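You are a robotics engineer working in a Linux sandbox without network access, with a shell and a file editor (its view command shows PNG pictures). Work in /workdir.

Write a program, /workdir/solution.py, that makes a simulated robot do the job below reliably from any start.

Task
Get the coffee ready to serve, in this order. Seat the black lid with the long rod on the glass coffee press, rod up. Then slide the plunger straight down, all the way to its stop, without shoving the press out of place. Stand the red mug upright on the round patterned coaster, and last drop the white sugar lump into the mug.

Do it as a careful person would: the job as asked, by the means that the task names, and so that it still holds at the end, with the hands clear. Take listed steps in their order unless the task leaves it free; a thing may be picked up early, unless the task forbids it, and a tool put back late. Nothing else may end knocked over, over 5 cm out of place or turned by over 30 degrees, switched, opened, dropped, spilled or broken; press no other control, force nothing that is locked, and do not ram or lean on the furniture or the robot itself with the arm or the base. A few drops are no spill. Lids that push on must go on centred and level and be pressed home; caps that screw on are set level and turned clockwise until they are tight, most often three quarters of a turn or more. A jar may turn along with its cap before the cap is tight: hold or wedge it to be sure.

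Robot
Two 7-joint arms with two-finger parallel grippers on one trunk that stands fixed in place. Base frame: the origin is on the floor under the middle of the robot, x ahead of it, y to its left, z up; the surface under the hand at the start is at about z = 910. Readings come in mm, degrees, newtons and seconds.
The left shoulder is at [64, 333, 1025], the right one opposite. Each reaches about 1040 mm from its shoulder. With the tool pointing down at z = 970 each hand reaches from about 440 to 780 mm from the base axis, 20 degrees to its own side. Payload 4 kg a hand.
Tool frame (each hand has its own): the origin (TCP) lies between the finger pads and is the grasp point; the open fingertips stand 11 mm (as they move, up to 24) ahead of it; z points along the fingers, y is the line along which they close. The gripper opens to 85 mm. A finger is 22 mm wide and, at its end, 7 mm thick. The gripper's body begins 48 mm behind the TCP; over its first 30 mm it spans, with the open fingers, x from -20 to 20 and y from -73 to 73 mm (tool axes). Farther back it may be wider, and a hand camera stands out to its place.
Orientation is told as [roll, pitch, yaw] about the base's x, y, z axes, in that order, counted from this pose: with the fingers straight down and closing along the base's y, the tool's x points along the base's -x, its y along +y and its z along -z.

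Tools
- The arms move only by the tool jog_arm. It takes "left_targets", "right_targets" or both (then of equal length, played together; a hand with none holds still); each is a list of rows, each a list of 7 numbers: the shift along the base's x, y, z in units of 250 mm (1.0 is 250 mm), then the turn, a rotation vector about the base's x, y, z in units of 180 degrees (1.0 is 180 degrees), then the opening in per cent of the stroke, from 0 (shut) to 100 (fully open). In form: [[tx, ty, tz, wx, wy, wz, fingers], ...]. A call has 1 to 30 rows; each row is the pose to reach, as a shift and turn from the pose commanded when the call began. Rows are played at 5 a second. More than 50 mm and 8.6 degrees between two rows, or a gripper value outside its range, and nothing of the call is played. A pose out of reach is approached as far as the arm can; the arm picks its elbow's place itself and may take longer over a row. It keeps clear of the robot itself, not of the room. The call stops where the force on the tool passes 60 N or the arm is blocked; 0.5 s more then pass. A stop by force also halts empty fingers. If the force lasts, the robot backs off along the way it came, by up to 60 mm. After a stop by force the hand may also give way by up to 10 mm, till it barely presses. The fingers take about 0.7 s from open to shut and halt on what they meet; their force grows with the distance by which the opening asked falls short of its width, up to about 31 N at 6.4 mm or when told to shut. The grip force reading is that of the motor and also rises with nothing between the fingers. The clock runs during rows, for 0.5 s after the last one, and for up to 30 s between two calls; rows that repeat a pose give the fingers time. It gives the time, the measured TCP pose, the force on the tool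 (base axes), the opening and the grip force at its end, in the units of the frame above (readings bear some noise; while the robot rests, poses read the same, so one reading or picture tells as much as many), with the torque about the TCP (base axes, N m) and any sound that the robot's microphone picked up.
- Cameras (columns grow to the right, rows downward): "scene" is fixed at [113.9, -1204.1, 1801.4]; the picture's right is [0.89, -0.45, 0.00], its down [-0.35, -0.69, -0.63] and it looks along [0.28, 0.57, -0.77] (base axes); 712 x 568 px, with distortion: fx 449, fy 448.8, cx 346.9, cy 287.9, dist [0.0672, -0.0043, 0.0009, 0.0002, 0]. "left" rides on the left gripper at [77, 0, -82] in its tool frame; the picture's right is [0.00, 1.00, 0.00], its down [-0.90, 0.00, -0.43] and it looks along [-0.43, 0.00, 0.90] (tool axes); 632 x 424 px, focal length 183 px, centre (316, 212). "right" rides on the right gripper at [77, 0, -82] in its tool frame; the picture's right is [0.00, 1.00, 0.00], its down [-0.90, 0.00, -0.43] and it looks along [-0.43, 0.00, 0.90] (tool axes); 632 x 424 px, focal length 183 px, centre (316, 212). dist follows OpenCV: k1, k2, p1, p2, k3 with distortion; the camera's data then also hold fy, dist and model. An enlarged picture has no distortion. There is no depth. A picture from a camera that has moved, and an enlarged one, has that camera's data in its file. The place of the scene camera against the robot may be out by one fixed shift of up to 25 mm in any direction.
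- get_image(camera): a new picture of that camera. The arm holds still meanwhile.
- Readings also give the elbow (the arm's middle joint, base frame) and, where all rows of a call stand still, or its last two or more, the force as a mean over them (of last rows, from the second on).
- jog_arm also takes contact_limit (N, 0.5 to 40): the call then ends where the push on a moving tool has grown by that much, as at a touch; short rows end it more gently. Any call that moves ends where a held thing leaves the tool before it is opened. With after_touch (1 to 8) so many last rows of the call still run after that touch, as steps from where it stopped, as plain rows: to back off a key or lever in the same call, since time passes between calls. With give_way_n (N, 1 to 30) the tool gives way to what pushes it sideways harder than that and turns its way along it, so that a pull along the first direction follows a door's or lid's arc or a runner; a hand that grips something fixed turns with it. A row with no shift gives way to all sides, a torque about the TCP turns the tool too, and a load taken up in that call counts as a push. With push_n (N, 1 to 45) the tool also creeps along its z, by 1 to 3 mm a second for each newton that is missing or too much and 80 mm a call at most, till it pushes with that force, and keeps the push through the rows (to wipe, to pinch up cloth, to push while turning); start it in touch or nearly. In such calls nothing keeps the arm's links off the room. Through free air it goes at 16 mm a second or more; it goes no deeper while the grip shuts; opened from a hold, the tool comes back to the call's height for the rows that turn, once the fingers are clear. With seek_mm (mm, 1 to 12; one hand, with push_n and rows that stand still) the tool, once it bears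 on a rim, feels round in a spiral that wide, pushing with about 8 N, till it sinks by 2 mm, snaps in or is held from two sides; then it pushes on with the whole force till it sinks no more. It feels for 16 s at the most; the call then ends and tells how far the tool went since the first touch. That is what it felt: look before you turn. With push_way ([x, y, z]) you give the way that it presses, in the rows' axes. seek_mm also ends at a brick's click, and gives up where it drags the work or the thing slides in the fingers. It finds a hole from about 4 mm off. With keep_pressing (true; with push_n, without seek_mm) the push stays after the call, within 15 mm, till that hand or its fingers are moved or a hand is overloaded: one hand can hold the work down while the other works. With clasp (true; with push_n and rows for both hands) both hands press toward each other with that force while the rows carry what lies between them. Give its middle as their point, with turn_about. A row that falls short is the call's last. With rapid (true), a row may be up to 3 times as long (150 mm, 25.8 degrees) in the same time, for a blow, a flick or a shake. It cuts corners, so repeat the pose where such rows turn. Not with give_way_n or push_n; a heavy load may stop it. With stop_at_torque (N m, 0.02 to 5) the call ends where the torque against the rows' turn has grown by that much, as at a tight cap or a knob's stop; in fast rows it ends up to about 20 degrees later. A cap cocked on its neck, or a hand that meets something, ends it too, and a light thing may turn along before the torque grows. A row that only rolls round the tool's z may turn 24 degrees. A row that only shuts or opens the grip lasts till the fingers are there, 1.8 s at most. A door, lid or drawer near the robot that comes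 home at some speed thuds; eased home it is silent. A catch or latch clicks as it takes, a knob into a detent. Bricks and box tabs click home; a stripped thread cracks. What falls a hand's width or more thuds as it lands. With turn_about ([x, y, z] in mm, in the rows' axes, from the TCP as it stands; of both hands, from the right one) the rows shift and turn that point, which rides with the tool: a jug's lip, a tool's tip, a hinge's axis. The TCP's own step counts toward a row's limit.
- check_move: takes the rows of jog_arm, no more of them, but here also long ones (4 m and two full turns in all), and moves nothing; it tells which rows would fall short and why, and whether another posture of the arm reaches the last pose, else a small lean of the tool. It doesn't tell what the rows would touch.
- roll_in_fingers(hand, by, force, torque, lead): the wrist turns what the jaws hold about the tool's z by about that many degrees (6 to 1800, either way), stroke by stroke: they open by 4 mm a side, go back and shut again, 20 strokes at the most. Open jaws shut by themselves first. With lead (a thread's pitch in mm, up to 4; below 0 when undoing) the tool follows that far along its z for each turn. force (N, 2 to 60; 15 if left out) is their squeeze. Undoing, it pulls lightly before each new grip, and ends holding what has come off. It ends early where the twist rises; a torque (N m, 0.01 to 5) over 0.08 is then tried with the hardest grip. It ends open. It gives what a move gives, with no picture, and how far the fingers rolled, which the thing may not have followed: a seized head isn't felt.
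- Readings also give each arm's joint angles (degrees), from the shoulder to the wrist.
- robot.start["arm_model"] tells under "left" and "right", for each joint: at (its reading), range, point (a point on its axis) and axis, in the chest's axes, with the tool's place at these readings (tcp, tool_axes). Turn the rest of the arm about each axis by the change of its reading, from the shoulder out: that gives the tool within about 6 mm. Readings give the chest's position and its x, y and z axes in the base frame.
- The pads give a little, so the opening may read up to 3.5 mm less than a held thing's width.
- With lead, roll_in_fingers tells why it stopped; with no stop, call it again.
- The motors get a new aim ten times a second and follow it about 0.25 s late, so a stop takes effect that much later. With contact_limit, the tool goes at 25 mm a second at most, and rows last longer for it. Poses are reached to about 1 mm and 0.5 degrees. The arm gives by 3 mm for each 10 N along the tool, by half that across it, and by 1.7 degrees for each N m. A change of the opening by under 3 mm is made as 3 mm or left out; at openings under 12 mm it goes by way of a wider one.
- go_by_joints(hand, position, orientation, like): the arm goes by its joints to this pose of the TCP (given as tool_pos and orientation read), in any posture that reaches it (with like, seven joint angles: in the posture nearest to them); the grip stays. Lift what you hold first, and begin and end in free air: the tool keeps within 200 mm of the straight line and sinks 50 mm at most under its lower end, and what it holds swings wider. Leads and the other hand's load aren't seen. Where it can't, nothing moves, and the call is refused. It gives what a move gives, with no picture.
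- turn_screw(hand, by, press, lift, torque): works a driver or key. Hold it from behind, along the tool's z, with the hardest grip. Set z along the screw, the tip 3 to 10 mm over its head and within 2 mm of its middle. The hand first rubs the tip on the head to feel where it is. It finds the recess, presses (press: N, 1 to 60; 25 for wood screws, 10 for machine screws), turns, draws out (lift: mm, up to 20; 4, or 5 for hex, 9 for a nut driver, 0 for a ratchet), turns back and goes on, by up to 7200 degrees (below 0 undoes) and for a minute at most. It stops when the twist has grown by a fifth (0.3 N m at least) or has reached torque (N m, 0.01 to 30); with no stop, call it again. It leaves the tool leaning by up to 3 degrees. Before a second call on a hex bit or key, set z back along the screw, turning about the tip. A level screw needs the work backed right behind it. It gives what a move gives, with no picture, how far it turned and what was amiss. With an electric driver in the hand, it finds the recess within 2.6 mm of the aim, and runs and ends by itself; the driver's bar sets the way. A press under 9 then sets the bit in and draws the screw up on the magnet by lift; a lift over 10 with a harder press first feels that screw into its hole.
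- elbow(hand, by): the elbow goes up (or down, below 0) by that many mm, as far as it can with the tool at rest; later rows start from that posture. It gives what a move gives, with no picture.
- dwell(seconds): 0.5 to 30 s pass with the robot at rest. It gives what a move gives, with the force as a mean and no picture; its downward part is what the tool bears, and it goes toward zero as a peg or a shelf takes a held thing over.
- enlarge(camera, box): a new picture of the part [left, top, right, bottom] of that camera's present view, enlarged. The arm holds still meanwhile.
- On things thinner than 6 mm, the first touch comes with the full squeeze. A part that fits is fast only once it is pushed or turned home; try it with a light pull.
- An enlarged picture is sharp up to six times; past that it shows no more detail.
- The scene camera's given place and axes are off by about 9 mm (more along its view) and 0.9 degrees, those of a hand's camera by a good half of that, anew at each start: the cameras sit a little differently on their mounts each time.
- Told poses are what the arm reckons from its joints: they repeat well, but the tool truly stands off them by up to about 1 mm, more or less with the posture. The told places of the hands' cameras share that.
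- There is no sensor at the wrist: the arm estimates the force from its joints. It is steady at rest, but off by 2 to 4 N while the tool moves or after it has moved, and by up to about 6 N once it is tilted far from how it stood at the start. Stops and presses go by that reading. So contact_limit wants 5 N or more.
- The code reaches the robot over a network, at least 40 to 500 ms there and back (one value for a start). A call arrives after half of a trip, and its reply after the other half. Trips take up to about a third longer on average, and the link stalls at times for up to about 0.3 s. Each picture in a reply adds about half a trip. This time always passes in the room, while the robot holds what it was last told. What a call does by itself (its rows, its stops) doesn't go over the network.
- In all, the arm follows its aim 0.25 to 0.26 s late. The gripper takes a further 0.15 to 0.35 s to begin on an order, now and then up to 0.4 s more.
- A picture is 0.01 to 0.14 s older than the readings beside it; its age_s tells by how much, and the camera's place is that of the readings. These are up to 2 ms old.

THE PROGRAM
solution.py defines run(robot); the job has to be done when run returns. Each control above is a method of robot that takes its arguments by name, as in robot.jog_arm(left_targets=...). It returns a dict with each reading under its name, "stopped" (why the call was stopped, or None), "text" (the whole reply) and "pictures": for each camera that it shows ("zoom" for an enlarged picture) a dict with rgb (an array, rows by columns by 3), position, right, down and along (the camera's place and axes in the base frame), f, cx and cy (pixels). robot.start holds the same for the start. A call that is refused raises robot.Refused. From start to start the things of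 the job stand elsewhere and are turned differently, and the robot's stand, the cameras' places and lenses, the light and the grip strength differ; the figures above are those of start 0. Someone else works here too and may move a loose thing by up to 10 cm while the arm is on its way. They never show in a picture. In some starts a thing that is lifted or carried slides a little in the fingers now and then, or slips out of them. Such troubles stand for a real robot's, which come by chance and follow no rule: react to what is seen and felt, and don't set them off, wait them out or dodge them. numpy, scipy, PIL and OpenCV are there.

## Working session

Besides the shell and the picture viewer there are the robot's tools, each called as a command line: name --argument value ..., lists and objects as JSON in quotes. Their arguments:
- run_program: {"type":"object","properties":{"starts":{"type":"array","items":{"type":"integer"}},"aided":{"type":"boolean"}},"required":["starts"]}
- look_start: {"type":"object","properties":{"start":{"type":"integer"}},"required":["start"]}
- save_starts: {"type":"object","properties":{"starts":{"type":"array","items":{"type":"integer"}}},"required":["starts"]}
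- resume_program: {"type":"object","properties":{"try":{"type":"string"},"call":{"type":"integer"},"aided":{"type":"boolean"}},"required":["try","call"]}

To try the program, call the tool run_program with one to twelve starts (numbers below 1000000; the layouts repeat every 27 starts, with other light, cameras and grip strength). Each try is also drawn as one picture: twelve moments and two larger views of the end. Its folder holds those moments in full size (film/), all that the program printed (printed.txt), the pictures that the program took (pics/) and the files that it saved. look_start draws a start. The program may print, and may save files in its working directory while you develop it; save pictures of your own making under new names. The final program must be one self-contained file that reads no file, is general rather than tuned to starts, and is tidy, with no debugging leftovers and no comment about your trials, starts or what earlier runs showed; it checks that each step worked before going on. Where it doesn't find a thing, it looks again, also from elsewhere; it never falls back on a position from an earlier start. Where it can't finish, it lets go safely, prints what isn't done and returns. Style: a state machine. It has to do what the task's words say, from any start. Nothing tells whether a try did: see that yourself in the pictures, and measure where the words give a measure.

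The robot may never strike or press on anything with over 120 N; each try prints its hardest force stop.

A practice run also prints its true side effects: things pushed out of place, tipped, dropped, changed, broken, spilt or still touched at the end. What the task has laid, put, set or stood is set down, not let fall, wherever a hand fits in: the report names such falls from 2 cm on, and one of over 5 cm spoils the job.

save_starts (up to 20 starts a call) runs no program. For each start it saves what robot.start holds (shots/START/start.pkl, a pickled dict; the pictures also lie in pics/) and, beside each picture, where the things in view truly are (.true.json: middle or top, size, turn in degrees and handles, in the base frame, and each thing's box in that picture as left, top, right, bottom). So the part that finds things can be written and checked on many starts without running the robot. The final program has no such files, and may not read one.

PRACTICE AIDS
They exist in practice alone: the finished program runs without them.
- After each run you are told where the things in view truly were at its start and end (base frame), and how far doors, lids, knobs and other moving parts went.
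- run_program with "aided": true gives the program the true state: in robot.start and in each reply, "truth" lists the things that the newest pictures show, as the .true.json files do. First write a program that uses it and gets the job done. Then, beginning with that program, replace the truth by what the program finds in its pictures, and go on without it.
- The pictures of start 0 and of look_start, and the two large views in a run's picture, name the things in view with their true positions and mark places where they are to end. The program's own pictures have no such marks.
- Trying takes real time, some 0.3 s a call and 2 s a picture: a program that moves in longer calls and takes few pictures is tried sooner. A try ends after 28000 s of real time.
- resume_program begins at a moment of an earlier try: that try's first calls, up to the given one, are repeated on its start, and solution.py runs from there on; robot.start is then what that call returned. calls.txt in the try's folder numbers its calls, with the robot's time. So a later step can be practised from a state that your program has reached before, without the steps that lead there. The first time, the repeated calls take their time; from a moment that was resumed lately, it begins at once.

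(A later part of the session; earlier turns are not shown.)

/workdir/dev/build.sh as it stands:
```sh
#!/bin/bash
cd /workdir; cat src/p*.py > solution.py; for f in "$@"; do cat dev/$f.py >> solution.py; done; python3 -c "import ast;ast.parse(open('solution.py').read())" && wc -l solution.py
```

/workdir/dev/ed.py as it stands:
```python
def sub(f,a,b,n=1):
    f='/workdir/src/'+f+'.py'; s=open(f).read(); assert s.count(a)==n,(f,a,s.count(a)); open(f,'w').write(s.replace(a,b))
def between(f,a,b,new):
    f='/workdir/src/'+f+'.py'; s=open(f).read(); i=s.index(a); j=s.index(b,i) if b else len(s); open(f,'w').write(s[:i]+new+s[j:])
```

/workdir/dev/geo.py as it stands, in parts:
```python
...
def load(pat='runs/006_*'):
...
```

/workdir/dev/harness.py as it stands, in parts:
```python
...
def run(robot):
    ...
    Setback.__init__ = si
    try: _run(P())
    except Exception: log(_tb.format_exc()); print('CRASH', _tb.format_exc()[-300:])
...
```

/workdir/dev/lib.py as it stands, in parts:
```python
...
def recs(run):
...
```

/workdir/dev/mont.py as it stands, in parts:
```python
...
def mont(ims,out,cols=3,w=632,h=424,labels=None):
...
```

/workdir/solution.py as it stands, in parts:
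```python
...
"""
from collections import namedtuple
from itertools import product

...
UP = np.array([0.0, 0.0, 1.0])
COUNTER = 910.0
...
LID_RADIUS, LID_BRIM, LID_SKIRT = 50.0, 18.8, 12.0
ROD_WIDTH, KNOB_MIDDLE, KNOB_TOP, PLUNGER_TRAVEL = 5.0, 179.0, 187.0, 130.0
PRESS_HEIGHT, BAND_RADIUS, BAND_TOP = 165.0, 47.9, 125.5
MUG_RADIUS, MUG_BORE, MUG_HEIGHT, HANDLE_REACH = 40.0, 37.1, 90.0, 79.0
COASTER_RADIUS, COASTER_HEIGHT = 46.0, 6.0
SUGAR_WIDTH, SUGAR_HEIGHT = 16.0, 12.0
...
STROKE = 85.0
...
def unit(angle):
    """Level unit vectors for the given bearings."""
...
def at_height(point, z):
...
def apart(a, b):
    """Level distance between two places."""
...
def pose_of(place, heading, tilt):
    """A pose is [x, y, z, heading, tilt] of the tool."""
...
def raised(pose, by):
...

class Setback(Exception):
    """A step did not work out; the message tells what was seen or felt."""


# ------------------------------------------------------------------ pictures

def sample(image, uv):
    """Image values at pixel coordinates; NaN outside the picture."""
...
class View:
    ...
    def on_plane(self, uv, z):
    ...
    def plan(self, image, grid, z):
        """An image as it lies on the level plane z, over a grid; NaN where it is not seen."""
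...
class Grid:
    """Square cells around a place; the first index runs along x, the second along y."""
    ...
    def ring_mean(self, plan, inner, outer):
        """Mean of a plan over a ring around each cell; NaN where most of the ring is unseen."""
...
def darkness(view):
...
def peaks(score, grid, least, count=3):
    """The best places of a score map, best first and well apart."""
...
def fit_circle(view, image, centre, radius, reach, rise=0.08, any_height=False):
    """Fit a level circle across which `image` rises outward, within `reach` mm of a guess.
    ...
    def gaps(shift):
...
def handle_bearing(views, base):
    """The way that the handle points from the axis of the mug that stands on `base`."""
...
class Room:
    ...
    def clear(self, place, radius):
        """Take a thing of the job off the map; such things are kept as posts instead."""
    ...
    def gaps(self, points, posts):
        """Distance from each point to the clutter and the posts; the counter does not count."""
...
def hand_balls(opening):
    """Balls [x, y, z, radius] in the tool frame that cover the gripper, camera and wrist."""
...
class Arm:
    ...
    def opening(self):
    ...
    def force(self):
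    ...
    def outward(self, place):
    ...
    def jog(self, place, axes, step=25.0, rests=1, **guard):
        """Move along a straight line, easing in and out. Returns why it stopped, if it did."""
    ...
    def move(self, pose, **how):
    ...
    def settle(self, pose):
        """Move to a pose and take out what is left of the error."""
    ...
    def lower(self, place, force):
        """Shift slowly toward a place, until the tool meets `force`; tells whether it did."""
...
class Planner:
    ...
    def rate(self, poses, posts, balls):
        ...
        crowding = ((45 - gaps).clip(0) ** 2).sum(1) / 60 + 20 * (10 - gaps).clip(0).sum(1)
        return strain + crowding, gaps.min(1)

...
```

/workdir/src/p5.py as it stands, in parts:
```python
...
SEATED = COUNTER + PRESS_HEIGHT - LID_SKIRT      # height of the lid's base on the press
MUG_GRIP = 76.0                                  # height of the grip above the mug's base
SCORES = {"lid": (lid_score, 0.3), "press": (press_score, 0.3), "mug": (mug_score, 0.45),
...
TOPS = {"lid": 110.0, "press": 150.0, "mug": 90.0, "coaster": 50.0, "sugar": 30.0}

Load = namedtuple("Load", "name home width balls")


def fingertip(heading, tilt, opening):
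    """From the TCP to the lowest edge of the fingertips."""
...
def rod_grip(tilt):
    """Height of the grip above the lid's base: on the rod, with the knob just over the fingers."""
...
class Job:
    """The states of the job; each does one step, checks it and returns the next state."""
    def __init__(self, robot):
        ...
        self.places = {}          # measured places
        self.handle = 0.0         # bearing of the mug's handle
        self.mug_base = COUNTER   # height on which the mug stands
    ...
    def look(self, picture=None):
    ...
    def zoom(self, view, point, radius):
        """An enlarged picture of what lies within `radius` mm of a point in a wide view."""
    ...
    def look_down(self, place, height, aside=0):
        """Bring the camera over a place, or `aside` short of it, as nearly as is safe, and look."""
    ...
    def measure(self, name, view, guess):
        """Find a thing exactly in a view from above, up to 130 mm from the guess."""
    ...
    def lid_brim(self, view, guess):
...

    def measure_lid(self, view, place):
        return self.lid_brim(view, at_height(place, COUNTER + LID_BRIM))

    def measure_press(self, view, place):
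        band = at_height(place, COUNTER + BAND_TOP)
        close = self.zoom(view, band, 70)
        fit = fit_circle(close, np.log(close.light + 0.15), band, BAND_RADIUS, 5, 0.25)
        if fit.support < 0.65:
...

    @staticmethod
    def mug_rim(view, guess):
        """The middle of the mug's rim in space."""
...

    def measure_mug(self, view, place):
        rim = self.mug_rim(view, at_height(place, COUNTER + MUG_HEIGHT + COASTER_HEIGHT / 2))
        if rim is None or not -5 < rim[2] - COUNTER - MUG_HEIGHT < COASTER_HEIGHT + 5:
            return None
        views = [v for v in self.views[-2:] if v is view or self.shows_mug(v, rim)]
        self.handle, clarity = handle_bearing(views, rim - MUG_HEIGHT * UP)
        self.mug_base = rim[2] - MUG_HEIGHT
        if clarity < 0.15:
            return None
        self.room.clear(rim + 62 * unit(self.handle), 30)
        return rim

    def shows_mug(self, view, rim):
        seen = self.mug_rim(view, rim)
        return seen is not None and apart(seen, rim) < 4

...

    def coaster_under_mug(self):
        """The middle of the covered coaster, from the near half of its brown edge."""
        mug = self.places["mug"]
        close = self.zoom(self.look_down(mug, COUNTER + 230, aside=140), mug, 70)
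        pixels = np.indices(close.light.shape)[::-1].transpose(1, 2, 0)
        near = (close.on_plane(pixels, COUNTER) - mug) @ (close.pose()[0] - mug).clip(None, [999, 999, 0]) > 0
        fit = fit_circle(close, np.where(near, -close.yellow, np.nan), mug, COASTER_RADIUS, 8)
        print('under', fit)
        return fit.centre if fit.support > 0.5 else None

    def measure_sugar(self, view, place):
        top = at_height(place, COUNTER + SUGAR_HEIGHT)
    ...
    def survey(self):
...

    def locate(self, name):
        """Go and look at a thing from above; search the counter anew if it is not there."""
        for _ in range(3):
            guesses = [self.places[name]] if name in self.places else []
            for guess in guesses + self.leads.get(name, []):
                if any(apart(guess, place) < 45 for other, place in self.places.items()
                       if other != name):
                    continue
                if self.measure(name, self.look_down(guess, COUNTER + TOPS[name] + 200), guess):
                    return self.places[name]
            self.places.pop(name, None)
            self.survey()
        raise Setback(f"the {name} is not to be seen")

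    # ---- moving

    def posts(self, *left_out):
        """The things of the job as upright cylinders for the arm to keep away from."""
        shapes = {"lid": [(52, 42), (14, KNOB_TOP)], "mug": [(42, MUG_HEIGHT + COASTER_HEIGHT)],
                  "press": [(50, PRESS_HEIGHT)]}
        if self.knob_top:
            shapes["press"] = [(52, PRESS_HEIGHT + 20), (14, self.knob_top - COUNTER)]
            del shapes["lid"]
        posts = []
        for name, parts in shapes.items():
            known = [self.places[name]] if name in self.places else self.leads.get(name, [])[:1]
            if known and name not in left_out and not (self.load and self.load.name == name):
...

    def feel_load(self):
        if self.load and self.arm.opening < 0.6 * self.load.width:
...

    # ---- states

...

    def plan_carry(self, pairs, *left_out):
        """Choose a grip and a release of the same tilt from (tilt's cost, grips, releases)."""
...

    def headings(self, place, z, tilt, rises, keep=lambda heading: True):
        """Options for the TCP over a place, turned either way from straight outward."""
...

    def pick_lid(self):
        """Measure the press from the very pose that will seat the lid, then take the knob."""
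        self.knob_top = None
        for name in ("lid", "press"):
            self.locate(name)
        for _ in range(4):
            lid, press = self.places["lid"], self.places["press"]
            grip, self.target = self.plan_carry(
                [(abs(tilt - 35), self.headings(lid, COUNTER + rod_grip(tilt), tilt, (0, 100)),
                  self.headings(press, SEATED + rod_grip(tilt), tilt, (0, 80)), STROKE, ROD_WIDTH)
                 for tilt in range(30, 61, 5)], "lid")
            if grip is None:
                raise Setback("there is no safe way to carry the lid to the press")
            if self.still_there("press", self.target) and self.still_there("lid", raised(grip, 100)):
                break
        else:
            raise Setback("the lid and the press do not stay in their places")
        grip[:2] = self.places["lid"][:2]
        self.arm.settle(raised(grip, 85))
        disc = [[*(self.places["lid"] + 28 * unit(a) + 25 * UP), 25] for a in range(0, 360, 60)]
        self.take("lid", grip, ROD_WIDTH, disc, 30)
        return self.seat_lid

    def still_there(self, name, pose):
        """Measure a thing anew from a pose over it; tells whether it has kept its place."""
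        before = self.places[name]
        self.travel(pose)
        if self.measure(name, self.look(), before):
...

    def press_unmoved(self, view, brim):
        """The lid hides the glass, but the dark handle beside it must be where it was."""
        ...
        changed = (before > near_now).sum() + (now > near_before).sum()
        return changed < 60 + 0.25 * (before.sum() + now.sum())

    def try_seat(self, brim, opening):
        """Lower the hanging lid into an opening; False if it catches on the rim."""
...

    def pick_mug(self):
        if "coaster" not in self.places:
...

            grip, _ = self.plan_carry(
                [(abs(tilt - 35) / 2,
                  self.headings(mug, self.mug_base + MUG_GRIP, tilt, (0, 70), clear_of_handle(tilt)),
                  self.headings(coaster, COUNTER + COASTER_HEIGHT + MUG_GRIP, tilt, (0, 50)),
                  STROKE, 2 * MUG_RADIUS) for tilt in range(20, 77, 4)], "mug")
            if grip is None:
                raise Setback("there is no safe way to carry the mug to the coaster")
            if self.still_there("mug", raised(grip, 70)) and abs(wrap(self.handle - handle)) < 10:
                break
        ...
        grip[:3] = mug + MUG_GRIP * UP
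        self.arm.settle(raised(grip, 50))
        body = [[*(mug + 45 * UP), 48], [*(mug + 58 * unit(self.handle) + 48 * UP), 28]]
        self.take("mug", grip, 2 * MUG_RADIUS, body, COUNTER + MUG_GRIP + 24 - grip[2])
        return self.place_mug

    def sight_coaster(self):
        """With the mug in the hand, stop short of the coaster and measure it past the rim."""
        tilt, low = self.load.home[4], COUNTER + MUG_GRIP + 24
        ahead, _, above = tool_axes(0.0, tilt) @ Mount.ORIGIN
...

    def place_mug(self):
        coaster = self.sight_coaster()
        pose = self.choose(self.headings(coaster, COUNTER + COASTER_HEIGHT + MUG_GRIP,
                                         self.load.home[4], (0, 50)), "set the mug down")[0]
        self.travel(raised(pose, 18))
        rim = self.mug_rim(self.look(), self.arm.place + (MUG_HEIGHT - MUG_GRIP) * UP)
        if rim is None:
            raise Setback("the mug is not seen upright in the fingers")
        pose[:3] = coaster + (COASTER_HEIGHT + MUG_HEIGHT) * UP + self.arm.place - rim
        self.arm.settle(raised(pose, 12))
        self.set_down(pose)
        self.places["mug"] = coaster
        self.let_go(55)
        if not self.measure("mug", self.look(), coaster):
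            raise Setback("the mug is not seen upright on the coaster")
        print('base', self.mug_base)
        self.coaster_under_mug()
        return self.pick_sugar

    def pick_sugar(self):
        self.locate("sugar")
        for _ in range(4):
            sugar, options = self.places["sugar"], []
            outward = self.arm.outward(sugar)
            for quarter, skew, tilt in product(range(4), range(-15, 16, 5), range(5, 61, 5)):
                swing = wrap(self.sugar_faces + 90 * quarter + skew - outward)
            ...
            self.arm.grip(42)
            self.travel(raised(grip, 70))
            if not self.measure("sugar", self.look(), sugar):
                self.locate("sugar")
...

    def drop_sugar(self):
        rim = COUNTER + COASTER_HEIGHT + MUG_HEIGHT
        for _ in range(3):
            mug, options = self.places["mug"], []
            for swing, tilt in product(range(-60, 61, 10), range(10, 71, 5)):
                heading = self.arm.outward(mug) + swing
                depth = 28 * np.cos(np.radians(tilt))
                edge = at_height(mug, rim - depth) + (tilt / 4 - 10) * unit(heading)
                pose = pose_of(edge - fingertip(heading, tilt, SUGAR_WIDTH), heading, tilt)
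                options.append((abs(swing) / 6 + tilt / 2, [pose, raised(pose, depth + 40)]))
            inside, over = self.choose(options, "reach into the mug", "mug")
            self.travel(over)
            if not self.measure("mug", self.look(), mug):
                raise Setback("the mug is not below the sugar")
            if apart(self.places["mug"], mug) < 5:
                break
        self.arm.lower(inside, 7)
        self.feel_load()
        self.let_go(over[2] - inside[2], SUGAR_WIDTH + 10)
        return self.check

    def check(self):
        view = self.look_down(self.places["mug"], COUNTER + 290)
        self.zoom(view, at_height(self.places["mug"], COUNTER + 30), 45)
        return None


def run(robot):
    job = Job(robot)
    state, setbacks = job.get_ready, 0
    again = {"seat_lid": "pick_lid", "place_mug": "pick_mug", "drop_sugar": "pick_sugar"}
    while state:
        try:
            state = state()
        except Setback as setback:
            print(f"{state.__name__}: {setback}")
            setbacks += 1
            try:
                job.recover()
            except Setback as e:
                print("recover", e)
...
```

```bash
cd /workdir && sed -n '/measure lid/,$p' runs/017_start0/log.txt | tail -42 | cut -c1-170; cat > /tmp/a.py <<'E'
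exec(open('dev/lib.py').read())
d=recs('017_start0'); n=len(d['rec'])
mont([d['rec'][i]['pic']['rgb'][...,::-1] for i in range(n-6,n)],'view/a.png',2)
E
python3 /tmp/a.py
```

```text
69 route [ 515.5 -292.7 1192.4   25.1   40.1] [ 360.5 -643.7 1139.2  -46.3   40. ]
72     jog [ 463.5 -409.2 1174.5] F [-2.  1. -0.] w 85.1 q [-16 -13   5 107 -18  49  29]  
74     jog [ 412.4 -526.7 1157. ] F [-1.  0. -0.] w 85.1 q [-27 -15   6 112  -8  44  15]  
76     jog [ 360.6 -644.1 1139.5] F [-2. -0.  0.] w 85.1 q [-39 -10   7 112   2  39  -2]  
77     jog [ 360.7 -643.8 1139.6] F [-2. -0.  0.] w 85.1 q [-39 -10   6 112   2  39  -2]  
77 pic 12 [ 360.7 -643.8 1139.6  -46.1   39.9] f183 q0.96
77 pic 13 [ 360.7 -643.8 1139.6  -46.1   39.9] f870 q0.96
77 brim [ 360.4 -643.7  928.5] err [ 0.4 -0.7  1.5] lid-press [-154.8 -350.8  -62. ]
77 measure lid True [ 360.4 -643.7  910. ] err [ 0.4 -0.7]
79     jog [ 360.7 -644.1 1124.2] F [-2. -1.  1.] w 85.1 q [-39 -10   7 114   2  36  -2]  
81     jog [ 359.8 -643.6 1078.6] F [-2. -0.  0.] w 85.1 q [-38  -7   7 121   2  26  -1]  
84     jog [ 360.7 -643.6 1039.1] F [-2.  1.  0.] w 85.1 q [-38  -4   8 127   1  18  -1] 8 
85     jog [ 360.7 -643.6 1039.2] F [-2.  1.  0.] w 85.1 q [-38  -4   8 127   1  18  -1]  
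88     jog [ 360.7 -643.6 1039.1] F [-2.  1.  0.] w 4.8 q [-38  -4   8 126   1  18  -1]  
90     jog [ 360.5 -643.4 1069.4] F [-3. -1. -1.] w 4.8 q [-38  -7   8 122   2  24  -2]  
90 == seat_lid
90 route [ 360.5 -643.4 1069.4  -46.1   39.9] [ 453.7 -432.9 1287.2   -3.4   40. ] [ 469.2 -397.9 1287.2    3.7   40. ] [ 515.8 -292.6 1227.2   25.1   40. ]
93     jog [ 407.3 -538.1 1178.1] F [-3. -1. -1.] w 4.8 q [-31 -15   4 108  -7  48  13]  
97     jog [ 453.5 -432.9 1286.7] F [-3.  0. -1.] w 4.5 q [-21 -12   3  86 -14  68  22]  
98     jog [ 469.  -397.5 1287.2] F [-2. -1. -0.] w 4.5 q [-18 -11   2  85 -16  69  25]  
101     jog [ 515.9 -292.4 1227.5] F [-2. -1. -2.] w 4.5 q [-10  -5  -1  91 -25  62  41]  
102     jog [ 516.  -292.4 1227.3] F [-2. -1. -2.] w 4.5 q [-10  -5  -1  91 -25  62  41]  
102 pic 14 [ 516.  -292.4 1227.3   25.3   39.9] f183 q0.96
102 pic 15 [ 516.  -292.4 1227.3   25.3   39.9] f605 q0.96
102 brim [ 510.1 -294.7 1076.6] err [ 12.1   7.3 -36.4] lid-press [-16.8  -9.8 124. ]
106     jog [ 522.1 -290.3 1256.6] F [-2.  0. -1.] w 4.5 q [-10  -3  -1  84 -23  66  38]  
108     jog [ 522.2 -290.1 1251.7] F [-1.  0. -0.] w 4.5 q [-10  -3  -1  85 -24  65  38]  
109     jog [ 522.3 -289.8 1247.4] F [-2.  0. -1.] w 4.5 q [-10  -4  -1  86 -24  65  38]  
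110     jog [ 521.8 -289.3 1238.9] F [-2.  1. -1.] w 4.5 q [-10  -4  -1  88 -24  63  39] 20 
113     jog [ 522.2 -289.4 1267.1] F [-3. -1. -2.] w 4.5 q [-10  -3  -1  82 -23  68  37]  
113 pic 16 [ 522.2 -289.4 1267.1   25.3   39.9] f183 q0.96
113 pic 17 [ 522.2 -289.4 1267.1   25.3   39.9] f605 q0.96
113 brim [ 503.9 -298.8 1153.7] err [-0.1  0.2  1.7] lid-press [-10.8  -6.8 163. ]
118     jog [ 537.  -280.6 1219. ] F [-3.  0. -1.] w 4.5 q [ -9  -2  -2  90 -24  59  39]  
120     jog [ 536.9 -281.3 1213.9] F [-2. -0. -1.] w 4.5 q [ -9  -2  -2  91 -24  58  39]  
122     jog [ 536.9 -281.3 1211. ] F [-1. -1.  2.] w 4.5 q [ -9  -2  -2  92 -24  57  40]  
123     jog [ 535.7 -281.8 1205.5] F [-1.  1.  6.] w 4.5 q [ -9  -2  -2  93 -25  56  40] 20 
125     jog [ 537.3 -280.8 1226.1] F [-3.  0. -2.] w 4.5 q [ -9  -2  -2  88 -24  60  38]  
125 pic 18 [ 537.3 -280.8 1226.1   25.4   39.9] f183 q0.96
125 pic 19 [ 537.3 -280.8 1226.1   25.4   39.9] f591 q0.96
125 brim None err None lid-press [  5.2   3.2 128. ]
125 cpu 11.255770586
```

View /workdir/view/a.png

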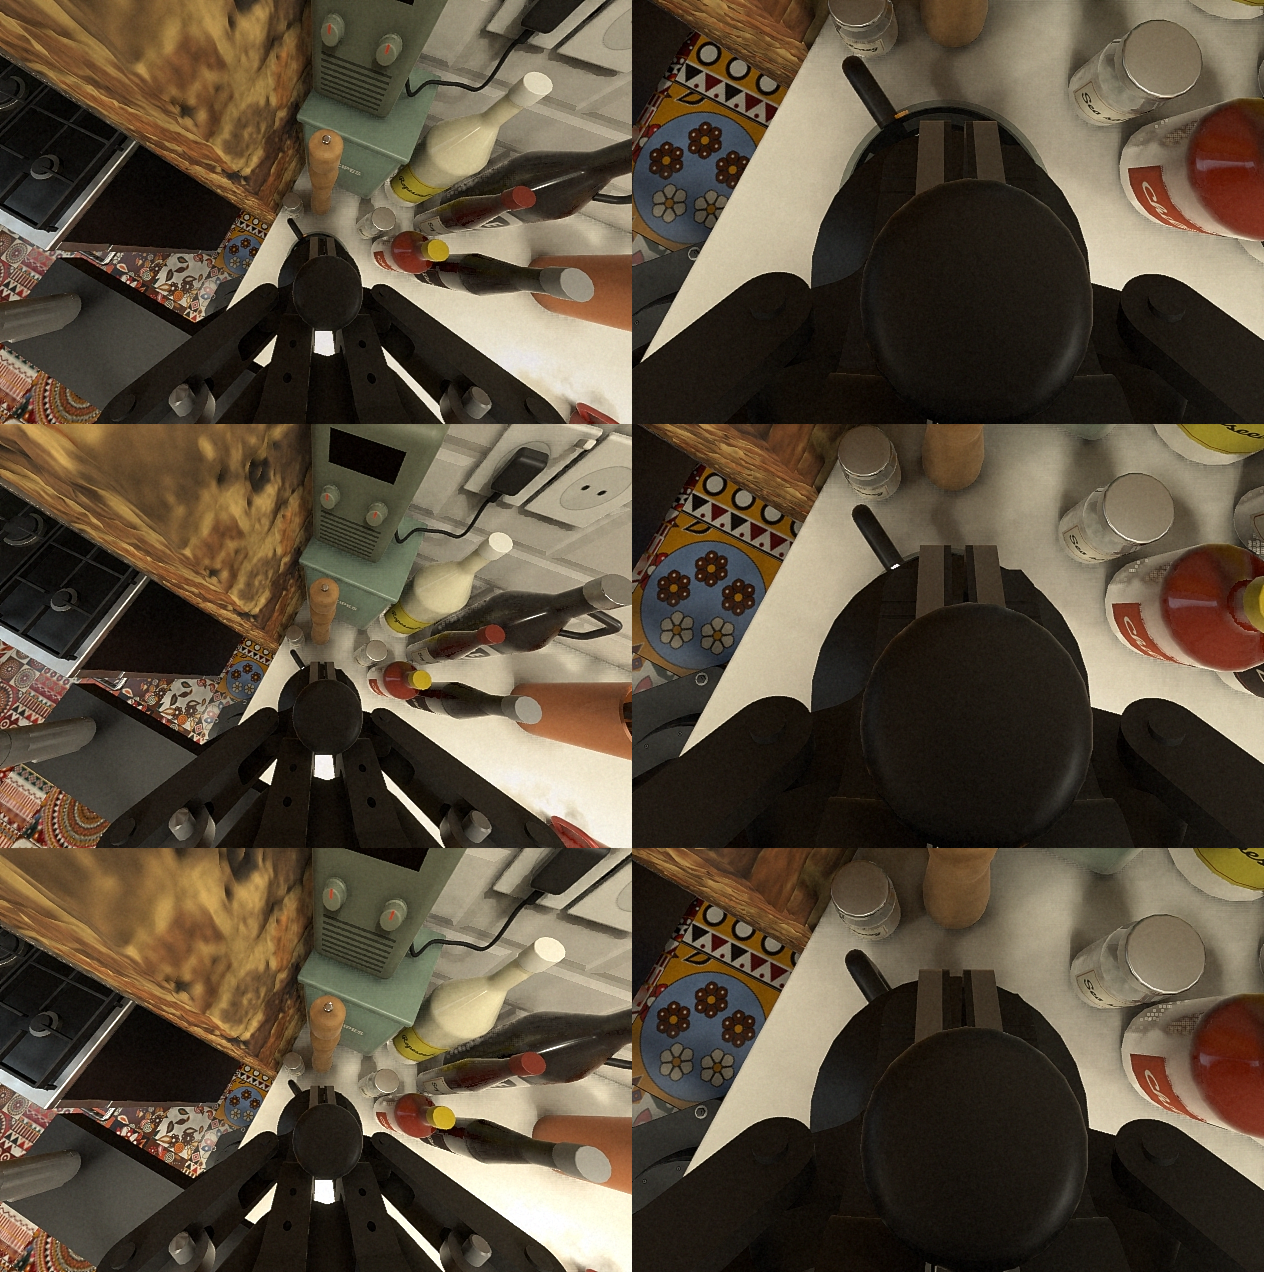

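```bash
cd /workdir
python3 - <<'E'
exec(open('dev/ed.py').read())
sub('p1','from collections import namedtuple\n','from collections import Counter, namedtuple\nfrom enum import Enum\n')
sub('p1','''class Setback(Exception):
    """A step did not work out; the message tells what was seen or felt."""
''','''class Setback(Exception):
    """A step did not work out; the message tells what was seen or felt."""


class Missing(Setback):
    """A thing was searched for from many places, in vain."""
''')
sub('p5','''Load = namedtuple("Load", "name home width balls")
''','''# What is held: the pose it was taken in, and its middle and its bulk in the tool frame.
Load = namedtuple("Load", "name home width middle balls")


class State(Enum):
    """The states in their order; the value names what the state brings about."""

    GET_READY = "look over the counter"
    PICK_LID = "pick up the lid"
    SEAT_LID = "seat the lid on the press"
    PLUNGE = "slide the plunger down"
    PICK_MUG = "pick up the mug"
    PLACE_MUG = "stand the mug on the coaster"
    PICK_SUGAR = "pick up the sugar"
    DROP_SUGAR = "drop the sugar into the mug"
    CHECK = "see the sugar in the mug on the coaster"
    DONE = "done"


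# Where to go on after a setback, if not in the same state.
FALL_BACK = {State.SEAT_LID: State.PICK_LID, State.PLACE_MUG: State.PICK_MUG,
             State.DROP_SUGAR: State.CHECK}
MOST_VISITS = 7
''')
between('p5','    def measure_mug(','    def shows_mug(','''    def measure_mug(self, view, place):
        rim = self.mug_rim(view, at_height(place, COUNTER + MUG_HEIGHT + COASTER_HEIGHT / 2))
        if rim is None or not -5 < rim[2] - COUNTER - MUG_HEIGHT < COASTER_HEIGHT + 5:
            return None
        views = [v for v in self.views[-2:] if v is view or self.shows_mug(v, rim)]
        handle, clarity = handle_bearing(views, rim - MUG_HEIGHT * UP)
        if clarity > 0.15:
            self.handle = handle
        elif "mug" not in self.places or apart(self.places["mug"], rim) > 10:
            return None
        self.mug_base = rim[2] - MUG_HEIGHT
        self.room.clear(rim + 62 * unit(self.handle), 30)
        return rim

''')
sub('p5','''    def measure_lid(self, view, place):
        return self.lid_brim(view, at_height(place, COUNTER + LID_BRIM))
''','''    def measure_lid(self, view, place):
        brim = self.lid_brim(view, at_height(place, COUNTER + LID_BRIM + 5))
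        if brim is None or not -6 < brim[2] - COUNTER - LID_BRIM < 45:
            return None
        self.brim = brim
        return brim
''')
sub('p5','''        self.handle = 0.0         # bearing''','''        self.brim = None          # middle of the lid's brim as it stands
        self.handle = 0.0         # bearing''')
between('p5','    def coaster_under_mug(','    def measure_sugar(','''    def coaster_under_mug(self):
        """The middle of the covered coaster, from the near half of its brown edge."""
        mug = self.places["mug"]
        close = self.zoom(self.look_down(mug, COUNTER + 230, aside=140), mug, 70)
        pixels = np.moveaxis(np.indices(close.light.shape)[::-1], 0, -1)
        near = (close.on_plane(pixels, COUNTER) - mug) @ (close.pose()[0] - mug) > 0
        fit = fit_circle(close, np.where(near, -close.yellow, np.nan), mug, COASTER_RADIUS, 8)
        return fit.centre if fit.support > 0.5 else None

''')
between('p5','    def locate(','    # ---- moving','''    def locate(self, name):
        """Go and look at a thing from above; search the counter anew if it is not there."""
        for round_ in range(4):
            if round_:
                self.survey()
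            others = [place for other, place in self.places.items()
                      if other != name and {name, other} != {"mug", "coaster"}]
            guesses = [self.places[name]] if name in self.places else []
            guesses += [lead for lead in self.leads.get(name, [])
                        if all(apart(lead, place) > 45 for place in others)]
            for guess in guesses:
                if self.measure(name, self.look_down(guess, COUNTER + TOPS[name] + 200), guess):
                    return self.places[name]
            self.places.pop(name, None)
        raise Missing(f"the {name} is not to be seen")

    def still_there(self, name, pose):
        """Measure a thing anew from a pose over it; tells whether it has kept its place."""
        before = self.places[name]
        self.travel(pose)
        if self.measure(name, self.look(), before):
            return apart(self.places[name], before) < 8
        self.locate(name)
        return False

''')
between('p5','    def feel_load(','    # ---- states','''    def beside(self, goal, distance):
        """A pose at carrying height and one straight above it, `distance` from a high goal."""
        swing, low = goal[3] - self.arm.outward(goal), self.load.home[2] + CARRY
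        options = []
        for place in goal[:3] + distance * unit(np.arange(0.0, 360.0, 15.0)):
            pose = pose_of(place, self.arm.outward(place) + swing, goal[4])
            options.append((apart(place, self.load.home) / 4, [raised(pose, low - pose[2]), pose]))
        return self.choose(options, f"lift the {self.load.name}")

    def carry_up(self, goal, distance):
        """Keep the load low for most of the way to a high goal, so that it cannot fall far."""
        for pose in (*self.beside(goal, distance), goal):
            self.travel(pose)

    def feel_load(self):
        if self.load and self.arm.opening < 0.6 * self.load.width:
            raise Setback(f"the {self.load.name} has slipped out of the fingers")

    def reach_around(self, name, pose):
        """Lower the open fingers around a thing."""
        self.arm.settle(raised(pose, min(self.arm.place[2] - pose[2], 45)))
        if self.arm.lower(pose, 8) and self.arm.place[2] > pose[2] + 3:
            raise Setback(f"the fingers met something on their way down to the {name}")

    def take(self, name, width, middle, balls=()):
        """Shut the fingers on a thing and lift it to carrying height."""
        pose = self.arm.pose
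        if not 0.8 * width < self.arm.grip(0) < width + 4:
            raise Setback(f"the fingers shut to {self.arm.opening:.0f} mm, not on the {name}")
        balls = np.array(balls, float).reshape(-1, 4)
        balls[:, :3] = (balls[:, :3] - self.arm.place) @ self.arm.axes
        self.load = Load(name, pose, width, (middle - self.arm.place) @ self.arm.axes, balls)
        self.arm.move(raised(pose, CARRY), step=12.0, rests=2)
        self.feel_load()

    def load_middle(self):
        return self.arm.place + self.arm.axes @ self.load.middle

    def let_go(self, rise, opening=STROKE):
        """Open the fingers clear of what they hold and draw them straight up."""
        self.arm.grip(opening)
        self.load = None
        self.arm.move(raised(self.arm.pose, rise), step=15.0)

    def set_down(self, pose):
        """Lower the load until it stands, at about the given pose."""
        for _ in range(3):
            if not self.arm.lower(raised(pose, -5), 7) or self.arm.place[2] < pose[2] + 4:
                break
        self.feel_load()

    def put_back(self):
        home = self.load.home
        if self.arm.place[2] > home[2] + 2 * CARRY:
            self.arm.move(raised(self.arm.pose, 30), step=10.0)
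            for pose in self.beside(self.arm.pose, 125)[::-1]:
                self.travel(pose)
        self.travel(raised(home, CARRY))
        self.set_down(home)

    def recover(self):
        """After a setback: put back what is still held, open the fingers and rise clear."""
        try:
            if self.load and "left the tool" not in (self.arm.reply.get("stopped") or ""):
                self.feel_load()
                self.put_back()
        except Setback as setback:
            print(f"While putting the {self.load.name} back: {setback}")
        self.let_go(np.clip(COUNTER + 380 - self.arm.place[2], 0, 100))

''')
sub('p5','''MUG_GRIP = 76.0 ''','''CARRY = 22.0                                     # how far a load is lifted for carrying
MUG_GRIP = 76.0 ''')
sub('p5','''        self.survey()
        return self.pick_lid''','''        self.survey()
        return State.PICK_LID''')
between('p5','    def plan_carry(','    def headings(','''    def plan_carry(self, name, ways):
        """Choose a grip and a release from ways of (cost, grips, releases), one for each tilt."""
        plans, posts, balls = [], self.posts(name), hand_balls(STROKE)
        for cost, grips, releases in ways:
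            first, grip = self.planner.choose(grips, posts, balls)
            second, release = self.planner.choose(releases, posts, balls)
            plans.append((cost + first + second, grip, release))
        cost, grip, release = min(plans, key=lambda plan: plan[0])
        if not np.isfinite(cost):
            raise Setback(f"there is no safe way to carry the {name}")
        return grip[0], release[0]

''')
between('p5','    def pick_lid(','    def press_unmoved(','''    def pick_lid(self):
        """Measure the press from the very pose that will seat the lid, then grip the rod."""
        self.knob_top = None
        for name in ("lid", "press"):
            self.locate(name)
        for _ in range(4):
            lid, press = self.places["lid"], self.places["press"]
            grip, self.target = self.plan_carry("lid", [
                (abs(tilt - 35), self.headings(lid, COUNTER + rod_grip(tilt), tilt, (0, 100)),
                 self.headings(press, SEATED + rod_grip(tilt), tilt, (0, 80)))
                for tilt in range(30, 61, 5)])
            if (self.still_there("press", self.target)
                    and self.still_there("lid", raised(grip, 100))):
                break
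        else:
            raise Setback("the lid and the press do not stay in their places")
        lid = self.places["lid"]
        grip[:2] = lid[:2]
        self.arm.settle(raised(grip, 90))
        self.reach_around("lid", grip)
        if self.measure_lid(self.look(), lid) is None or apart(self.brim, lid) > 3:
            raise Setback("the lid is not between the fingers")
        disc = [[*(lid + 28 * unit(a) + 25 * UP), 25] for a in range(0, 360, 60)]
        self.take("lid", ROD_WIDTH, self.brim, disc)
        return State.SEAT_LID

''')
between('p5','    def try_seat(','    def pick_mug(','''    def hanging_brim(self, view):
        """Measure the lid in the fingers. It may have moved up its rod, but not to a side."""
        expected = self.load_middle()
        brim = self.lid_brim(view, expected)
        if brim is None or apart(brim, expected) > 5 or abs(brim[2] - expected[2]) > 12:
            raise Setback("the lid has shifted in the fingers")
        return brim

    def enters(self, brim, opening):
        """Dip the hanging lid a little into an opening; False if it catches on the rim."""
        rod = brim - self.arm.place
        on_rim = opening - rod * (1 + LID_BRIM / np.linalg.norm(rod))
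        for height in (10, 3):
            self.arm.jog(on_rim + height * UP, self.arm.axes, step=5.0, rests=3)
        self.arm.lower(on_rim - 5 * UP, 12)
        brim = self.hanging_brim(self.look())
        self.load = self.load._replace(middle=(brim - self.arm.place) @ self.arm.axes)
        return brim[2] < opening[2] + LID_BRIM - 2.5

    def seat_lid(self):
        """The lid has about a millimetre of play in the glass; it is never dragged on the rim."""
        rim = at_height(self.places["press"], COUNTER + PRESS_HEIGHT)
        hover = raised(self.target, 35)
        self.carry_up(hover, 125)
        for nudge in (0, 0, *unit(np.array([0, 180, 90, 270]))):
            view = self.look()
            brim = self.hanging_brim(view)
            if not self.press_unmoved(view, brim):
                raise Setback("the press no longer stands where it was measured")
            if self.enters(brim, rim + nudge):
                rest = self.load_middle()[2] - SEATED - LID_BRIM
                self.arm.lower(self.arm.aim - (rest + 2) * UP, 10)
                self.knob_top = SEATED + KNOB_TOP
                self.let_go(self.knob_top + 35 - self.arm.place[2])
                del self.places["lid"]
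                return State.PLUNGE
            self.arm.move(hover, step=8.0, rests=2)
            self.feel_load()
        raise Setback("the lid does not go into the glass")

    def seated_brim(self):
        """Look from where the hand is, and make sure that the lid sits down on the press."""
        seat = at_height(self.places["press"], SEATED + LID_BRIM)
        view = self.look()
        grid = Grid(seat, 130, 2)
        cover = grid.ring_mean(view.plan(darkness(view), grid, seat[2]), 0, 48)
        for guess in [seat] + peaks(cover, grid, 0.9):
            brim = self.lid_brim(view, at_height(guess, seat[2]))
            if brim is not None and abs(brim[2] - seat[2]) < 4:
                self.places["press"] = at_height(brim, COUNTER)
                return brim
        raise Setback("the lid is not seen sitting on the press")

    def plunge(self):
        """Push the knob straight down with the shut fingertips until it stops."""
        heading, tilt = self.target[3:]
        below = fingertip(heading, tilt, 0)
        self.travel(pose_of(at_height(self.places["press"], SEATED + KNOB_TOP + 14) - below,
                            heading, tilt))
        brim = self.seated_brim()
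        stop = pose_of(at_height(brim, SEATED + KNOB_TOP - PLUNGER_TRAVEL) - below, heading, tilt)
        self.arm.settle(raised(stop, PLUNGER_TRAVEL + 14))
        self.arm.grip(0)
        self.arm.lower(raised(stop, 15), 35)
        sliding = self.arm.force[2]
        for _ in range(3):
            self.arm.lower(raised(stop, -10), 15)
            if self.arm.force[2] > sliding + 8 and self.arm.place[2] < stop[2] + 4:
                break
        else:
            raise Setback("the plunger's stop was not felt where it should be")
        self.knob_top = SEATED + KNOB_TOP - PLUNGER_TRAVEL
        self.arm.move(raised(stop, 90), step=15.0)
        self.arm.grip(STROKE)
        self.seated_brim()
        return State.PICK_MUG

''')
sub('p5','''            grip, _ = self.plan_carry(
                [(abs(tilt - 35) / 2,
                  self.headings(mug, self.mug_base + MUG_GRIP, tilt, (0, 70), clear_of_handle(tilt)),
                  self.headings(coaster, COUNTER + COASTER_HEIGHT + MUG_GRIP, tilt, (0, 50)),
                  STROKE, 2 * MUG_RADIUS) for tilt in range(20, 77, 4)], "mug")
            if grip is None:
                raise Setback("there is no safe way to carry the mug to the coaster")
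''','''            grip, _ = self.plan_carry("mug", [
                (abs(tilt - 35) / 2,
                 self.headings(mug, self.mug_base + MUG_GRIP, tilt, (0, 70), clear_of_handle(tilt)),
                 self.headings(coaster, COUNTER + COASTER_HEIGHT + MUG_GRIP, tilt, (0, 50)))
                for tilt in range(20, 77, 4)])
''')
sub('p5','''        self.arm.settle(raised(grip, 50))
''','''        self.reach_around("mug", grip)
''')
sub('p5','''self.take("mug", grip, 2 * MUG_RADIUS, body, COUNTER + MUG_GRIP + 24 - grip[2])
        return self.place_mug''','''self.take("mug", 2 * MUG_RADIUS, mug + MUG_HEIGHT * UP, body)
        return State.PLACE_MUG''')
sub('p5','tilt, low = self.load.home[4], COUNTER + MUG_GRIP + 24','tilt, low = self.load.home[4], COUNTER + MUG_GRIP + CARRY')
between('p5','    def place_mug(','    def pick_sugar(','''    def place_mug(self):
        coaster = self.sight_coaster()
        pose = self.choose(self.headings(coaster, COUNTER + COASTER_HEIGHT + MUG_GRIP,
                                         self.load.home[4], (0, 50)), "set the mug down")[0]
        self.travel(raised(pose, CARRY - COASTER_HEIGHT))
        rim = self.mug_rim(self.look(), self.load_middle())
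        if rim is None:
            raise Setback("the mug has shifted in the fingers")
        pose[:3] = coaster + (COASTER_HEIGHT + MUG_HEIGHT) * UP + self.arm.place - rim
        self.arm.settle(raised(pose, 12))
        self.set_down(pose)
        self.places["mug"] = coaster
        self.handle += pose[3] - self.load.home[3]
        self.let_go(55)
        return State.PICK_SUGAR if self.mug_is_on_coaster(self.look()) else State.PICK_MUG

    def mug_is_on_coaster(self, view):
        if not self.measure("mug", view, self.places["mug"]):
            self.locate("mug")
        if self.mug_base < COUNTER + COASTER_HEIGHT / 2:
            return False
        coaster = self.coaster_under_mug()
        return coaster is not None and apart(coaster, self.places["mug"]) < 8

''')
between('p5','            self.travel(raised(grip, 70))\n            if not self.measure("sugar"','    @staticmethod\n    def pinch','''            if self.still_there("sugar", raised(grip, 70)):
                break
        else:
            raise Setback("the sugar does not stay in its place")
        self.reach_around("sugar", self.pinch(self.places["sugar"], *grip[3:]))
        self.take("sugar", SUGAR_WIDTH, self.places["sugar"])
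        return State.DROP_SUGAR

''')
between('p5','    def drop_sugar(',None,'''    def drop_sugar(self):
        """Let go of the lump with the fingertips a little way down in the mug."""
        for _ in range(3):
            mug, options = at_height(self.places["mug"], self.mug_base + MUG_HEIGHT), []
            for swing, tilt in product(range(-60, 61, 10), range(10, 71, 5)):
                heading = self.arm.outward(mug) + swing
                depth = 28 * np.cos(np.radians(tilt))
                edge = mug - depth * UP + (tilt / 4 - 10) * unit(heading)
                pose = pose_of(edge - fingertip(heading, tilt, SUGAR_WIDTH), heading, tilt)
                options.append((abs(swing) / 6 + tilt / 2, [pose, raised(pose, depth + 35)]))
            inside, over = self.choose(options, "reach into the mug", "mug")
            if self.arm.place[2] < mug[2]:
                self.carry_up(over, 100)
            else:
                self.travel(over)
            if not self.measure("mug", self.look(), mug):
                raise Setback("the mug is not below the sugar")
            if apart(self.places["mug"], mug) < 5:
                break
        else:
            raise Setback("the mug does not stay in its place")
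        self.arm.lower(inside, 7)
        self.feel_load()
        self.let_go(over[2] - inside[2], SUGAR_WIDTH + 10)
        return State.CHECK

    def check(self):
        view = self.look_down(self.locate("mug"), COUNTER + 290)
        bottom = at_height(self.places["mug"], self.mug_base + 6 + SUGAR_HEIGHT)
        sweet = self.zoom(view, bottom, 45)
        if not self.mug_is_on_coaster(view):
            return State.PICK_MUG
        return State.DONE


def run(robot):
    job, state, visits = Job(robot), State.GET_READY, Counter()
    while state is not State.DONE and visits[state] < MOST_VISITS:
        visits[state] += 1
        try:
            state = getattr(job, state.name.lower())()
        except (Setback, robot.Refused) as setback:
            print(f"Could not {state.value}: {setback}")
            job.recover()
            state = FALL_BACK.get(state, state)
            if isinstance(setback, Missing):
                break
    steps = list(State)
    left = [step.value for step in steps[steps.index(state):-1]]
    print("Not done: " + "; ".join(left) if left else "The coffee is ready.")
''')
sub('p4','''        return strain + crowding, gaps.min(1)''','''        return strain + crowding, gaps.min(1)''')
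sub('p5','''        return changed < 60 + 0.25 * (before.sum() + now.sum())''','''        print('unmoved', changed, before.sum(), now.sum())
        return changed < 60 + 0.25 * (before.sum() + now.sum())''')
sub('p5','''        return fit.centre if fit.support > 0.5 else None

    def measure_sugar''','''        print('under', round(fit.support, 2), round(apart(fit.centre, mug), 1))
        return fit.centre if fit.support > 0.5 else None

    def measure_sugar''')
E
grep -n "def still_there" src/p5.py; sed -i 's/^    try: _run(P())/    import builtins; globals()["print"] = lambda *a, **k: builtins.print(*a, **k) if k or not a[0] in ("unmoved", "under") else log(*a)\n    try: _run(P())/' dev/harness.py; dev/build.sh harness; python3 -m pyflakes solution.py 2>/dev/null | head
```

```text
228:    def still_there(self, name, pose):
1429 solution.py
```

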